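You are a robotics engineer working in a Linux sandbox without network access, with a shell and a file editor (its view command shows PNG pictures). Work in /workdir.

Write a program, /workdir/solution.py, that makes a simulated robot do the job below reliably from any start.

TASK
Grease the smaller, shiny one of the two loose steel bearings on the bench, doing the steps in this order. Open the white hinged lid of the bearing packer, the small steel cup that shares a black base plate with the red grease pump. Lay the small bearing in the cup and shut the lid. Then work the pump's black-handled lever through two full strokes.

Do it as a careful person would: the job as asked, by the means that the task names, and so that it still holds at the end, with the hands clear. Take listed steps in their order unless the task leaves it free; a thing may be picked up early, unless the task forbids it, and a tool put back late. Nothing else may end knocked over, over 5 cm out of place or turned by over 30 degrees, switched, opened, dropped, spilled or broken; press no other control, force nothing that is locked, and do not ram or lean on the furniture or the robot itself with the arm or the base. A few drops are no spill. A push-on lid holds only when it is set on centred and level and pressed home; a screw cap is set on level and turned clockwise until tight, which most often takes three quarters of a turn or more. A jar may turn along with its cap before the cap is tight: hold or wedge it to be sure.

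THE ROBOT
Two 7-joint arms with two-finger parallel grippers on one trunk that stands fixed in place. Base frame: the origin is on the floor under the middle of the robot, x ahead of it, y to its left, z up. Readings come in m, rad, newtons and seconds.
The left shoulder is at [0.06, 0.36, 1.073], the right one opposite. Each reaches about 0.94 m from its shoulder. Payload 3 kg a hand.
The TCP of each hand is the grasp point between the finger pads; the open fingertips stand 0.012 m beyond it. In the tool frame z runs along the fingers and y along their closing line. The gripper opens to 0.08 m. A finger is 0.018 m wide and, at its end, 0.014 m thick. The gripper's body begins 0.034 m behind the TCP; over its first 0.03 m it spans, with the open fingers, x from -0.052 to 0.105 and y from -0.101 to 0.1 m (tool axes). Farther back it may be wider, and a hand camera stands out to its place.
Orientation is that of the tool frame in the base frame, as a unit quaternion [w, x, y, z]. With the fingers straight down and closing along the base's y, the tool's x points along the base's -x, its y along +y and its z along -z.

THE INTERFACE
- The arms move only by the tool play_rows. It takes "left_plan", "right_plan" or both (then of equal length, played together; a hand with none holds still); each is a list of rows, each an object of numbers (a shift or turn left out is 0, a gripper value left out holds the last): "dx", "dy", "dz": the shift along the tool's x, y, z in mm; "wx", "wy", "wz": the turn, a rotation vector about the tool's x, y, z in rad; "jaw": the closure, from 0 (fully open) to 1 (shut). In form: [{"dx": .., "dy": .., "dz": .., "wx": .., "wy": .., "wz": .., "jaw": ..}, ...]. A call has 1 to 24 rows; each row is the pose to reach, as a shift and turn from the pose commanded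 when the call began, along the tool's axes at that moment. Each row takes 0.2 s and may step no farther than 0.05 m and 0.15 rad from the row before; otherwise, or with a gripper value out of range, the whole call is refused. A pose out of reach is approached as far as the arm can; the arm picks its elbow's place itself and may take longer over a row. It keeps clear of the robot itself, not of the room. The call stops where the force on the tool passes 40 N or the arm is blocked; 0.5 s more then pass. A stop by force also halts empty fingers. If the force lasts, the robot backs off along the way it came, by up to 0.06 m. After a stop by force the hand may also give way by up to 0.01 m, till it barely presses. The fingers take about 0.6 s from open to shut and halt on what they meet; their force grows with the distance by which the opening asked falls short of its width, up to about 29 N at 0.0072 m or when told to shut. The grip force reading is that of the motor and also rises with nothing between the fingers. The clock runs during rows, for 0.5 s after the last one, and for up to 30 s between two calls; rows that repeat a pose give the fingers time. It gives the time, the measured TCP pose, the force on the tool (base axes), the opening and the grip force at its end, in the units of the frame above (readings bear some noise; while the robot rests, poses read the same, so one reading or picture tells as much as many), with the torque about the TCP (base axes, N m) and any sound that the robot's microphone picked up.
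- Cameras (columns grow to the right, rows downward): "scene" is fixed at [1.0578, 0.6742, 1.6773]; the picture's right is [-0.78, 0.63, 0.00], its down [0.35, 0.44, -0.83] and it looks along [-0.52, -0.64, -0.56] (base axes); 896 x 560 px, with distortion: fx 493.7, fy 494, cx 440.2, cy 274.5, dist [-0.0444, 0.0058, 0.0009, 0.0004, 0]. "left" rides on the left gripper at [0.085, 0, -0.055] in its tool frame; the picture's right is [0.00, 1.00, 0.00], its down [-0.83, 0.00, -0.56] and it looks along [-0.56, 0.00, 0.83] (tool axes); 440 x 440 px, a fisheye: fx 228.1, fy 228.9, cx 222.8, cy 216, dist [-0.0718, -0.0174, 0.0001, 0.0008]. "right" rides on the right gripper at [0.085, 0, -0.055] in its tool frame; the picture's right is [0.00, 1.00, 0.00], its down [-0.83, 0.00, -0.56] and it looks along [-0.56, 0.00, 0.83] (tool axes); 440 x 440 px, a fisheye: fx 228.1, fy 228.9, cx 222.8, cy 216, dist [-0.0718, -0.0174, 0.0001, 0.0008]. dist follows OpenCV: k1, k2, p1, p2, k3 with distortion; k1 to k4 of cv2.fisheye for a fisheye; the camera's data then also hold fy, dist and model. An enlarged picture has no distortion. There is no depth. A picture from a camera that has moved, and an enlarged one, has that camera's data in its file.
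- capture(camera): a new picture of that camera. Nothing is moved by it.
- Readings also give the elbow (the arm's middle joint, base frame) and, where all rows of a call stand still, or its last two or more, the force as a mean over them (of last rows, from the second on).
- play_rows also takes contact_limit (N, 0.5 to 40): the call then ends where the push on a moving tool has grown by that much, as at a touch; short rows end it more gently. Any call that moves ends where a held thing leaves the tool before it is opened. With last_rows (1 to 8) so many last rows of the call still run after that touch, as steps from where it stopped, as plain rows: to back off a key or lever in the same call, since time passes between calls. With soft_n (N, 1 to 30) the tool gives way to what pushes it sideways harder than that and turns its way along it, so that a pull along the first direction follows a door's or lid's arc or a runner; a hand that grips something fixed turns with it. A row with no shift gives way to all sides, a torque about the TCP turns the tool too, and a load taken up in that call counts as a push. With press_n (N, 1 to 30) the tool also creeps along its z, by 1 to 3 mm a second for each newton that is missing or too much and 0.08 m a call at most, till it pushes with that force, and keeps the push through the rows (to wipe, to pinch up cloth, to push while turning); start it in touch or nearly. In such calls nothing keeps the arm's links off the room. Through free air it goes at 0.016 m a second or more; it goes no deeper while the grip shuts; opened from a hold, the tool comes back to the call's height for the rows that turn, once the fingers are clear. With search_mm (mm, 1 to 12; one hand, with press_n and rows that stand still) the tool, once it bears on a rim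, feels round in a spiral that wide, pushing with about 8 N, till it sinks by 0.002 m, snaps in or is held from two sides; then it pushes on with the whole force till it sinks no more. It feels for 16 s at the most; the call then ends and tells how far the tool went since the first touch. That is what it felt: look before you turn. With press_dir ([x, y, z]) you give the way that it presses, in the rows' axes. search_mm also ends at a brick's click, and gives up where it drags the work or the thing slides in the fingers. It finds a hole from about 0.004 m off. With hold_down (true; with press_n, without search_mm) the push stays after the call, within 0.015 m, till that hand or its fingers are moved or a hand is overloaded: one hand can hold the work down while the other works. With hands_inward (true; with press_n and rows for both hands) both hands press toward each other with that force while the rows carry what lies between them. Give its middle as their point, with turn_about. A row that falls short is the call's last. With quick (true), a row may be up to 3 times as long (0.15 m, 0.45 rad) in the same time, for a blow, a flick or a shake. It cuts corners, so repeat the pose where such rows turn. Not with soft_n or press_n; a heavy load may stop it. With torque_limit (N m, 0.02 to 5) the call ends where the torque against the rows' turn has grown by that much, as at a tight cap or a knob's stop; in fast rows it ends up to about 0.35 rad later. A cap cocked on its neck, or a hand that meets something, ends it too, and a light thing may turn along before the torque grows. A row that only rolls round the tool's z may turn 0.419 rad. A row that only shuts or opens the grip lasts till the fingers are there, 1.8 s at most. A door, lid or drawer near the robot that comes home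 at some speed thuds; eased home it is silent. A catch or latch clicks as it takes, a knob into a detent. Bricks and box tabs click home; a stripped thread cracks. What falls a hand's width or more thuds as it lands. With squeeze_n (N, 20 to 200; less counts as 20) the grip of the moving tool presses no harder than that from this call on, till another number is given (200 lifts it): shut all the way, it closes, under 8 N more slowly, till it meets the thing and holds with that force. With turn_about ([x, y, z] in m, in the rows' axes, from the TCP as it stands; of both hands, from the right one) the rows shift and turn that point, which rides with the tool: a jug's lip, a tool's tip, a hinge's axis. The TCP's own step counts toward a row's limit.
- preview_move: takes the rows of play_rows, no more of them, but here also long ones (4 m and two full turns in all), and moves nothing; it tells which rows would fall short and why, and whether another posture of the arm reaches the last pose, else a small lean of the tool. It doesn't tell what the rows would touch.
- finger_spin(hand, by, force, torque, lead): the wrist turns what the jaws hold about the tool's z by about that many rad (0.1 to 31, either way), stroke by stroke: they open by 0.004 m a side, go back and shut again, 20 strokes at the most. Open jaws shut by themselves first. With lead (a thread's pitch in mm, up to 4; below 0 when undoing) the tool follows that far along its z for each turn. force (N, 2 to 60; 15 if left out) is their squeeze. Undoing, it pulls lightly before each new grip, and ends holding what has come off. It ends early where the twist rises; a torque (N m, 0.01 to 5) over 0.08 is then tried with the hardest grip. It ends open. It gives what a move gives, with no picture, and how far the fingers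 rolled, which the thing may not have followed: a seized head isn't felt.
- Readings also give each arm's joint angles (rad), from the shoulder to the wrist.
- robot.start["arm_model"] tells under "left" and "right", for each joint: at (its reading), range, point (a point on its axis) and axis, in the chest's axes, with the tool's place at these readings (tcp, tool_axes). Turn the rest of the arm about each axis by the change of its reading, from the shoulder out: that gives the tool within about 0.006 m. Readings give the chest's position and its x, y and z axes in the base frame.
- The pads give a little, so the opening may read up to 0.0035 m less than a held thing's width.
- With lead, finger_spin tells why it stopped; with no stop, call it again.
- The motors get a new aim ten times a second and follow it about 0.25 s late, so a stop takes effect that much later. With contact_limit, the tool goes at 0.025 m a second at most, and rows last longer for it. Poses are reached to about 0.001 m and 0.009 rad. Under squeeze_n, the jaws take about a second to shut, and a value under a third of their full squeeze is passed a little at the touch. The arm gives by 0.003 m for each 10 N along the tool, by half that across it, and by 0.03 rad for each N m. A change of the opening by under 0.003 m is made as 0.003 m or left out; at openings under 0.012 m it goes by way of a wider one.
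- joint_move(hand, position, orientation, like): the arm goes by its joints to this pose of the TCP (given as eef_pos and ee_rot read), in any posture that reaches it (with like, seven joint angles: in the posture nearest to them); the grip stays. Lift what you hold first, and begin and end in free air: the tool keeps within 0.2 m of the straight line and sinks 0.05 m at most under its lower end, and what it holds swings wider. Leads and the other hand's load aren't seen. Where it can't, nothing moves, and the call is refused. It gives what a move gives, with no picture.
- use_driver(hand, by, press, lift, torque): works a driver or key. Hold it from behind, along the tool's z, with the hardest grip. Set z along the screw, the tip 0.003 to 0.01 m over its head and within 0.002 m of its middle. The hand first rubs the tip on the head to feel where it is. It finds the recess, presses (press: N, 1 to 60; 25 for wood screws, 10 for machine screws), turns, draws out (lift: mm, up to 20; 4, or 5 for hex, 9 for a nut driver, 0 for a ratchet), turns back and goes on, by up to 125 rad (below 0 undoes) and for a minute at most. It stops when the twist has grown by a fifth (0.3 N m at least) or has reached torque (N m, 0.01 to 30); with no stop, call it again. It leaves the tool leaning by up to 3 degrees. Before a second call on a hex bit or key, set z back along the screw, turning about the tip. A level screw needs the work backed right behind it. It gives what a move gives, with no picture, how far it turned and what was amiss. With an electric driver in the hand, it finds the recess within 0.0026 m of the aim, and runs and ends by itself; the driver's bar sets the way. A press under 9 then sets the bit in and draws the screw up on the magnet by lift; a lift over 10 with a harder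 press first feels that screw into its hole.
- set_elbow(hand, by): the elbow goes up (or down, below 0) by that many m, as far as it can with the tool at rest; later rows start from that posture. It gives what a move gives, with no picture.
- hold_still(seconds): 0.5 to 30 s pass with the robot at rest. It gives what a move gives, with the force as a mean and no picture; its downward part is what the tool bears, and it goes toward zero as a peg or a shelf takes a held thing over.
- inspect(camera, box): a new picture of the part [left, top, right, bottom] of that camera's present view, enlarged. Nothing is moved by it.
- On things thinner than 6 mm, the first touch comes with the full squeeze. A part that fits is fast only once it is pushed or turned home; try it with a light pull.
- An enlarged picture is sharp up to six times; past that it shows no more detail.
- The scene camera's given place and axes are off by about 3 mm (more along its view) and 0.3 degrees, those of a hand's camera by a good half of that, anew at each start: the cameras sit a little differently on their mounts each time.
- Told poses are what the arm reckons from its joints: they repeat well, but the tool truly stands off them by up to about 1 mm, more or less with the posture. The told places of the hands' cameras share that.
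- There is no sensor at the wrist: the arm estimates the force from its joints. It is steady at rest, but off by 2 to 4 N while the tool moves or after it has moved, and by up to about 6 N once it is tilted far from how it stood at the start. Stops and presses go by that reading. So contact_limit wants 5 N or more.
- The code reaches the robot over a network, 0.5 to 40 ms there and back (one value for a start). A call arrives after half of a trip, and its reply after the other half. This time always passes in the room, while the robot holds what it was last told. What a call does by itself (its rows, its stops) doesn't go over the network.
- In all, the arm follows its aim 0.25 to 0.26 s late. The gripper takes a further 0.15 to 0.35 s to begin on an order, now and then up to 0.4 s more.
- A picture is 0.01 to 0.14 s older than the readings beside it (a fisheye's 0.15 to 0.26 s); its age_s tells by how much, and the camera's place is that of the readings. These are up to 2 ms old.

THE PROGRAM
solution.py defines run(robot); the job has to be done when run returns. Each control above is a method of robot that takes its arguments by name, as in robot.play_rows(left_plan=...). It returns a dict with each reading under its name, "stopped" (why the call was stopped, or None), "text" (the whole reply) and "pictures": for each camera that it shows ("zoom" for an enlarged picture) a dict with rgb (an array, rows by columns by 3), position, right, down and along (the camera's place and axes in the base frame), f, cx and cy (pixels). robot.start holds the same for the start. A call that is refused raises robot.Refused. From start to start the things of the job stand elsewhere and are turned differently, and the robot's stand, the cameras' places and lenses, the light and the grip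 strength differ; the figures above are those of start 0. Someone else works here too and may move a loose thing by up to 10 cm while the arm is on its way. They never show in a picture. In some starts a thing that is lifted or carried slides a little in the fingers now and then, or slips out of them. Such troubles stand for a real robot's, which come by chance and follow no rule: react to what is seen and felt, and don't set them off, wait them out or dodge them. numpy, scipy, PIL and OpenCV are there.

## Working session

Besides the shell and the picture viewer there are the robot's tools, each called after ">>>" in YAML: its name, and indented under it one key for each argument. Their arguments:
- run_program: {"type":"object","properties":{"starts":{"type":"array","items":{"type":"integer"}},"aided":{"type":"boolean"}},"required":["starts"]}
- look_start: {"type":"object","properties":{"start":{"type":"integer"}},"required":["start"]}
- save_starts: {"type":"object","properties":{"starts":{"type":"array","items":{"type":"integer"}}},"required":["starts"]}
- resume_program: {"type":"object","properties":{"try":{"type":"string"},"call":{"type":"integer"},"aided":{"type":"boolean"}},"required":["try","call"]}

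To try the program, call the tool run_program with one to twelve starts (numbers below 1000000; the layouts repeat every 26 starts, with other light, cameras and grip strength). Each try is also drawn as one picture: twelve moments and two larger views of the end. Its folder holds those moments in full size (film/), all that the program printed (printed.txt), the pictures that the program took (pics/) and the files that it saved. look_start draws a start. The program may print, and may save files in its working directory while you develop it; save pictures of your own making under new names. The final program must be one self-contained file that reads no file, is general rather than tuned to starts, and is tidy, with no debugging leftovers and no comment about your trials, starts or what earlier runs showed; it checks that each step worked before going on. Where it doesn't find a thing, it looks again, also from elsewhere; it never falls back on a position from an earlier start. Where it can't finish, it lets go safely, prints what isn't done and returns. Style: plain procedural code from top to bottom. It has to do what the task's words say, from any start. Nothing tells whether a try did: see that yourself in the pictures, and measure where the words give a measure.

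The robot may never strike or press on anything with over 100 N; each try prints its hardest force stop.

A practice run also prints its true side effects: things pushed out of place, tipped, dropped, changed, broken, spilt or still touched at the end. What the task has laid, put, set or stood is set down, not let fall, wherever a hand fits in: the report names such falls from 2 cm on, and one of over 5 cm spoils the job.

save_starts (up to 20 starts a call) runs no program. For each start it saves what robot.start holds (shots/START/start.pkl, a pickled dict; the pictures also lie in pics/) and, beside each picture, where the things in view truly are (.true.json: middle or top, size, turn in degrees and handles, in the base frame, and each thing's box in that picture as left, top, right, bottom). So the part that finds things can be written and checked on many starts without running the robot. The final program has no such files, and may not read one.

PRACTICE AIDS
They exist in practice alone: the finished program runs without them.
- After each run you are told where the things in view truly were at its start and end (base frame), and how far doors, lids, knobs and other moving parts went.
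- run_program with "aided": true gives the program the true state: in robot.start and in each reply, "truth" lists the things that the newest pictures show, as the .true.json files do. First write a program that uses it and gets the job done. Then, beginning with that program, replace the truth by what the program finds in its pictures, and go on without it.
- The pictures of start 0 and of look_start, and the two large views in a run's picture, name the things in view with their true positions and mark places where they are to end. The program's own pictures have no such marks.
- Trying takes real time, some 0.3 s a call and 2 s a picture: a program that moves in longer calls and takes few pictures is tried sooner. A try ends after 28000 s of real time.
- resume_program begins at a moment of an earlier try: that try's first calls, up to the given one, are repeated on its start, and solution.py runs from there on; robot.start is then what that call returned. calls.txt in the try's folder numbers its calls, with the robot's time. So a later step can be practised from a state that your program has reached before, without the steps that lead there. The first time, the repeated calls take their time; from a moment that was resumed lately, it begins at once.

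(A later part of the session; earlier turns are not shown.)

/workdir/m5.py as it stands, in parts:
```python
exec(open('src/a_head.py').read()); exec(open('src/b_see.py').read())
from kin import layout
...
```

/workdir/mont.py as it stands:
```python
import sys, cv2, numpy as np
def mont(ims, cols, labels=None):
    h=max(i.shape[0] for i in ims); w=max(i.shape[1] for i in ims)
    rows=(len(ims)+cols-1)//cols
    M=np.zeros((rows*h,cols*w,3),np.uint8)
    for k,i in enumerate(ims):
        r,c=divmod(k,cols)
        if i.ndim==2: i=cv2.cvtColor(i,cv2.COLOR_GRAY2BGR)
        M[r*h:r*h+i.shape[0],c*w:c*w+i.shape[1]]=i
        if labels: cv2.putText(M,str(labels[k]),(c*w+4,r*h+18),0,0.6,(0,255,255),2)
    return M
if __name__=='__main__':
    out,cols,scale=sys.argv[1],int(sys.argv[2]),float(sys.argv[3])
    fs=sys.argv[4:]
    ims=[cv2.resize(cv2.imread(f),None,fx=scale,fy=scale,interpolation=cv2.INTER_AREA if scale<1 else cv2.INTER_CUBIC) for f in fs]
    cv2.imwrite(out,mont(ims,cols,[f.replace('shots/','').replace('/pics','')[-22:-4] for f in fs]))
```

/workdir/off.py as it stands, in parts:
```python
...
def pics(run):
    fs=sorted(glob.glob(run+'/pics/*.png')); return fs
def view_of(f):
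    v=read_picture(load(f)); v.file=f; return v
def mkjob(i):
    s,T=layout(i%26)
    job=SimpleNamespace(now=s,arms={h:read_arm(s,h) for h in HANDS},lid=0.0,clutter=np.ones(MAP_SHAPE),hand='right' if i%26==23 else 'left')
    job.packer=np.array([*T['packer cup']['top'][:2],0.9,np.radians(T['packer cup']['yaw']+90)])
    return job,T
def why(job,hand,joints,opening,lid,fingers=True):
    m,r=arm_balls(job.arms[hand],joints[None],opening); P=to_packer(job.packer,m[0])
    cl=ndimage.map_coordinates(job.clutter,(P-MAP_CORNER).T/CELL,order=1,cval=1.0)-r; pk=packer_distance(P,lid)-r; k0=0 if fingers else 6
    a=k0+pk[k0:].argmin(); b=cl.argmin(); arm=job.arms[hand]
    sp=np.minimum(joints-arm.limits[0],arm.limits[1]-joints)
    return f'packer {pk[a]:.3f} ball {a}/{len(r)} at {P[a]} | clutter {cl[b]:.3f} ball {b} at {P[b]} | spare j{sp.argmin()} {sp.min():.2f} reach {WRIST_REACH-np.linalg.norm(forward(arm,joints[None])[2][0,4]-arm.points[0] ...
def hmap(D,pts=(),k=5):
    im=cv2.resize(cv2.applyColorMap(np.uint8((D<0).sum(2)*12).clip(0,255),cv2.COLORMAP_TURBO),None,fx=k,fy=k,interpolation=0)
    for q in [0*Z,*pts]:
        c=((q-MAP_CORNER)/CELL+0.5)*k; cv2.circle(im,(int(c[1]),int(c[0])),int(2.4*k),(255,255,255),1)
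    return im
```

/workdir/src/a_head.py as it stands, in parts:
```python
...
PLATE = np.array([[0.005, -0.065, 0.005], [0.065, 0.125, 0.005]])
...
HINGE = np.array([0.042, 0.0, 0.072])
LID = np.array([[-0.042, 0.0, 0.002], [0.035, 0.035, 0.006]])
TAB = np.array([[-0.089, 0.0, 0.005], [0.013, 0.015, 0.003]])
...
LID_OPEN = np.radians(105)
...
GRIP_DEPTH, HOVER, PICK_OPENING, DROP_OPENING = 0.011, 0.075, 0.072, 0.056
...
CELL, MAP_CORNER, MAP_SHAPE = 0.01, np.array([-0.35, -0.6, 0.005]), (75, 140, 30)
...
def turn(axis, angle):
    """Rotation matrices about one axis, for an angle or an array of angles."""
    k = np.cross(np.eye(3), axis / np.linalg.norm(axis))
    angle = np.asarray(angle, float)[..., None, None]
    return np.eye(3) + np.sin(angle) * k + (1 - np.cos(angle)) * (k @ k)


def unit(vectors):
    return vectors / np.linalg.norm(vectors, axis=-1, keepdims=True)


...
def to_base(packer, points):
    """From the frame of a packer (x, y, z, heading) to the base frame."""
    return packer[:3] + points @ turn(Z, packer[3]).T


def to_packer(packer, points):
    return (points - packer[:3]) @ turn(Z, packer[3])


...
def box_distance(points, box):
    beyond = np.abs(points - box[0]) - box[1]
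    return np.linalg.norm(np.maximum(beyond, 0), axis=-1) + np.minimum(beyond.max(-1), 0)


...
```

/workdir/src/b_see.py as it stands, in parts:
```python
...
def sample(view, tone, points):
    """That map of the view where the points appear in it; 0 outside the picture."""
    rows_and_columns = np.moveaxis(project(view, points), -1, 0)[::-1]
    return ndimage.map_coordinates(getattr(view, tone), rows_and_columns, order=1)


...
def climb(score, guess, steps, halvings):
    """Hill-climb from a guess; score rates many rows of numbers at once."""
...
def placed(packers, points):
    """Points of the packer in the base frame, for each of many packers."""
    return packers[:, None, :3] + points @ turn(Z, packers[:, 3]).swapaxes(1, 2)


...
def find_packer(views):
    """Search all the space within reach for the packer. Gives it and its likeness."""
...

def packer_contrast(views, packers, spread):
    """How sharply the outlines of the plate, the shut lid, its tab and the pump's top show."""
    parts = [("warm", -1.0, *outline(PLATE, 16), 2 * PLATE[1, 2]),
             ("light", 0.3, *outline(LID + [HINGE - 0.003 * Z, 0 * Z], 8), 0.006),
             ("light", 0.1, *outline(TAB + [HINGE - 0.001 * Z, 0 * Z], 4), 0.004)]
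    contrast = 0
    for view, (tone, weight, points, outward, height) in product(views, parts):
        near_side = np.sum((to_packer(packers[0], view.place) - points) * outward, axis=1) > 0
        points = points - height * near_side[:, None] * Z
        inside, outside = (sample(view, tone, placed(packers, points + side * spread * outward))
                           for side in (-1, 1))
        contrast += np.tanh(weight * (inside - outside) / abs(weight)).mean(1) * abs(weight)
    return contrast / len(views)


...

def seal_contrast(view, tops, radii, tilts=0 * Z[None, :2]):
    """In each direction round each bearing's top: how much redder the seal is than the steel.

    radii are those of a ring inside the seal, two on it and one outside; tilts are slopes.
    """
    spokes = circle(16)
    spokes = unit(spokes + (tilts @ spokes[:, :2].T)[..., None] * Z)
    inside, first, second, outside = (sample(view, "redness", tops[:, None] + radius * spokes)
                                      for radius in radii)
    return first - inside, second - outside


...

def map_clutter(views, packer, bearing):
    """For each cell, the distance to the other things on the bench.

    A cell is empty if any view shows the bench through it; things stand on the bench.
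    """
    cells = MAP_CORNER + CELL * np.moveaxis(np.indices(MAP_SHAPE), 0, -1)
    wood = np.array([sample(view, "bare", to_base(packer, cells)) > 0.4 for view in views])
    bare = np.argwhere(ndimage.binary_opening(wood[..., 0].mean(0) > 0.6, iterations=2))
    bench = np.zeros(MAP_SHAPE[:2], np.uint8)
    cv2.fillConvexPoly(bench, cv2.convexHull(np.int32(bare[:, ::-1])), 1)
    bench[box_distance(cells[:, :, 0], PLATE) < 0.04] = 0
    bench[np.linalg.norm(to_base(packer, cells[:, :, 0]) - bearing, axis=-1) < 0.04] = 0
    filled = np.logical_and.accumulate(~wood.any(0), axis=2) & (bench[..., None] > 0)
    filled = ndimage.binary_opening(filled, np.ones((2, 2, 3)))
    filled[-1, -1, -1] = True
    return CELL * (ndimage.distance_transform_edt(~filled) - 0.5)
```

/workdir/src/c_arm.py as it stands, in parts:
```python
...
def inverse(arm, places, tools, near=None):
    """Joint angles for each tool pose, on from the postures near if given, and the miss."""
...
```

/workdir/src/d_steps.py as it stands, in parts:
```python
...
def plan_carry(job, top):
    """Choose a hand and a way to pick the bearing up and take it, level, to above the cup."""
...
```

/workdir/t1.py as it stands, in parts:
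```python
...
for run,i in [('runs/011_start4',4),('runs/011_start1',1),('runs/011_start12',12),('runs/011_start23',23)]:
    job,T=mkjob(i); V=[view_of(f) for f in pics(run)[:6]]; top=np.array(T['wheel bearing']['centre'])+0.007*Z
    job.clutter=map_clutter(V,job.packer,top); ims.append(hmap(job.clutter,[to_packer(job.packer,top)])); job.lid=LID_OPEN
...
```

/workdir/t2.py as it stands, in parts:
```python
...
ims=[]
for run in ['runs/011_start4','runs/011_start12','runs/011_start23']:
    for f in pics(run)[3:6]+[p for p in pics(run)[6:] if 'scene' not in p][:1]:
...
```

View /workdir/view/a.png

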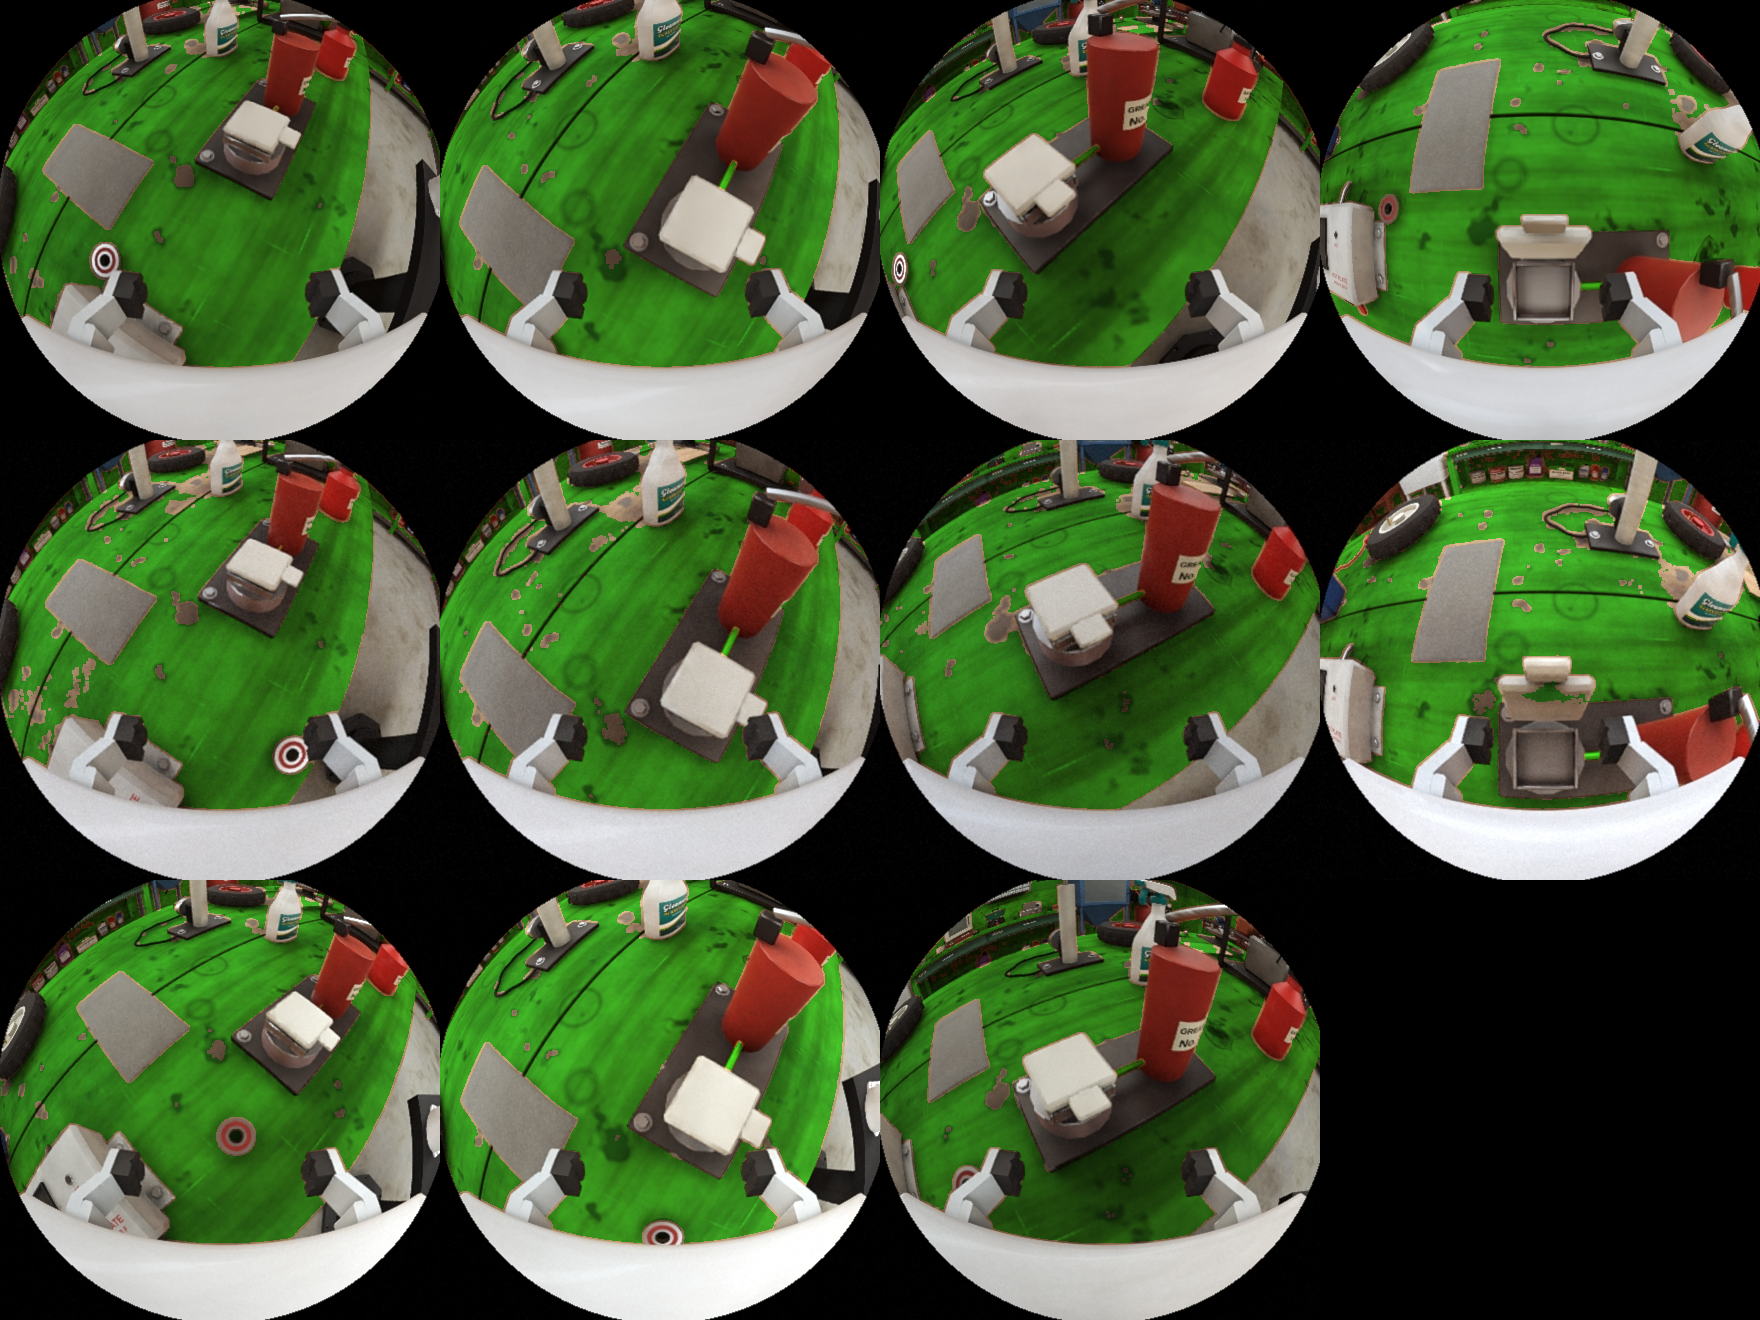

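```bash
cd /workdir; python3 - <<'EOF'
s=open('src/b_see.py').read()
a=s.index("def packer_contrast"); b=s.index("def seal_contrast")
s=s[:a]+'''def silhouette(box, eye, count):
    """Points on the edges that bound a box as seen from the eye, and the way outward at each."""
    points, outward = [], []
    for along, first, second in ((X, Y, Z), (Y, Z, X), (Z, X, Y)):
        for one, other in product((first, -first), (second, -second)):
            corner = box[0] + (one + other) * box[1]
            if ((eye - corner) @ one > 0) != ((eye - corner) @ other > 0):
                half = along * box[1]
                points += [corner + share * half for share in np.linspace(-0.85, 0.85, count)]
                across = unit(np.cross(along, eye - corner))
                outward += [across * np.sign(across @ (one + other)) * half.sum() / box[1].sum()] * count
    return np.array(points), np.array(outward)


def outline_contrast(view, tone, packers, box, spread, pivot=0 * Z, axes=np.eye(3)):
    """How much more of a tone lies just inside the outline of a box than just outside it."""
    points, outward = silhouette(box, (to_packer(packers[0], view.place) - pivot) @ axes, 12)
    inside, outside = (
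        sample(view, tone, placed(packers, pivot + (points + side * spread * unit(outward)) @ axes.T))
        for side in (-1, 1))
    return np.tanh(2 * (inside - outside)) @ np.linalg.norm(outward, axis=1) / 48


def lid_contrast(views, packers, angle, spread):
    return np.mean([weight * outline_contrast(view, "light", packers, box, spread, HINGE, turn(Y, angle))
                    for view in views for box, weight in ((LID - [0 * Z, [0.0007] * 3], 1.4), (TAB, 0.6))], axis=0)


def fit_packer(views, packer, spreads):
    """Fit the outlines of the plate and the shut lid. Gives the packer and their contrast."""
    def contrast(packers):
        plate = np.mean([outline_contrast(view, "warm", packers, PLATE, spread) for view in views], axis=0)
        return 0.4 * lid_contrast(views, packers, 0.0, spread) - plate

    for spread in spreads:
        packer, best = climb(contrast, packer, spread * np.array([0.5, 0.5, 0.5, 5]), 3)
    return packer, best


def lid_angle(views, packer):
    """The opening at which the lid's outline shows most sharply."""
    angles = np.linspace(0, LID_OPEN, 71)
    return angles[np.argmax([lid_contrast(views, packer[None], angle, 0.002) for angle in angles])]


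'''+s[b:]
a=s.index("def map_clutter")
s=s[:a]+'''def map_clutter(views, packer, bearing):
    """For each cell, the distance to the other things on the bench.

    A cell is empty if any view shows bare bench through it. That leaves a low ridge over a flat
    thing like a rag, so what is mostly low is taken to be flat.
    """
    cells = MAP_CORNER + CELL * np.moveaxis(np.indices(MAP_SHAPE), 0, -1)
    bare = np.array([sample(view, "bare", to_base(packer, cells)) > 0.4 for view in views])
    corners = np.argwhere(ndimage.binary_opening(bare[..., 0].sum(0) >= 2, iterations=2))
    bench = np.zeros(MAP_SHAPE[:2], np.uint8)
    cv2.fillConvexPoly(bench, cv2.convexHull(np.int32(corners[:, ::-1])), 1)
    bench[box_distance(cells[:, :, 0], PLATE) < 0.04] = 0
    bench[np.linalg.norm(to_base(packer, cells[:, :, 0]) - bearing, axis=-1) < 0.04] = 0
    heights = ndimage.grey_opening(np.cumprod(~bare.any(0), axis=2).sum(2) * bench, (2, 2))
    things, count = ndimage.label(heights)
    for thing in range(1, count + 1):
        if np.median(heights[things == thing]) * CELL < 0.045:
            heights[things == thing] = 0
    return CELL * (ndimage.distance_transform_edt(np.indices(MAP_SHAPE)[2] >= heights[..., None]) - 0.5)
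'''
open('src/b_see.py','w').write(s)
EOF
cat > t3.py <<'EOF'
exec(open('off.py').read())
ims=[]
for run,i in [('runs/009_start0',0),('runs/011_start4',4),('runs/011_start1',1),('runs/011_start12',12),('runs/011_start23',23)]:
    job,T=mkjob(i); F=pics(run); V=[view_of(f) for f in F[:6]]; top=np.array(T['wheel bearing']['centre'])+0.007*Z
    t=time.time(); p,c=fit_packer(V[:3],find_packer(V[:3])[0],(0.008,0.004)); p2,c2=fit_packer(V[3:],p,(0.004,0.002)); sc=np.array([1e3,1e3,1e3,57.3])
    print(i,((p-job.packer)*sc).round(1),round(c,2),((p2-job.packer)*sc).round(1),round(c2,2),time.time()-t)
    out=[np.degrees(lid_angle(V[3:],p2))]
    for a,b in zip(F[6:],F[7:]):
        if 'scene' in b and 'scene' not in a and 'right' not in a: 
            A,B=view_of(a),view_of(b); out.append([np.degrees(lid_angle(v,p2)).round() for v in ([A,B],[A],[B])])
    print('   ',str(out).replace('np.float64',''))
    job.clutter=map_clutter(V,job.packer,top); ims.append(hmap(job.clutter,[to_packer(job.packer,top)])); job.lid=LID_OPEN
    if i==4:
        p=plan_carry(job,top); print(p.margin,p.lean)
        q=inverse(job.arms[p.hand],(p.way[0][0]-HOVER*Z)[None],p.way[0][1][None],p.posture[None])[0][0]; print(why(job,p.hand,q,PICK_OPENING,job.lid))
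cv2.imwrite('view/a.png',mont(ims,2))
EOF
python3 t3.py
```

```text
0 [-2.   0.  -0.5 -0.3] 0.3 [-1.  -2.   1.5  0. ] 0.26 1.065016508102417
    [(0.0), [(105.0), (105.0), (105.0)], [(0.0), (0.0), (0.0)]]
4 [-1.5 -3.   0.5 -0.3] 0.3 [ 0.2 -1.5  2.2  0. ] 0.27 1.0229132175445557
    [(0.0), [(105.0), (105.0), (105.0)]]
-0.002837895479663389 0.39269908169872414
packer 0.097 ball 45/53 at [0.056 0.162 0.125] | clutter -0.003 ball 39 at [0.101 0.316 0.116] | spare j1 0.62 reach 0.006
1 [-6.5 -3.   7.5  0.2] 0.26 [ 1.  -1.2  0.7 -0.1] 0.24 1.0459809303283691
    [(0.0), [(3.0), (0.0), (3.0)], [(101.0), (105.0), (101.0)], [(105.0), (105.0), (101.0)]]
12 [-1.5  2.  -1.5  0.7] 0.27 [-1.7 -0.7 -0.8  0.1] 0.26 0.7497556209564209
    [(0.0), [(105.0), (104.0), (105.0)], [(105.0), (0.0), (105.0)], [(0.0), (0.0), (48.0)]]
23 [ 2.5 -5.5 -6.   0.4] 0.3 [-0.3 -2.3  0.8 -0. ] 0.27 0.8148584365844727
    [(0.0)]
```

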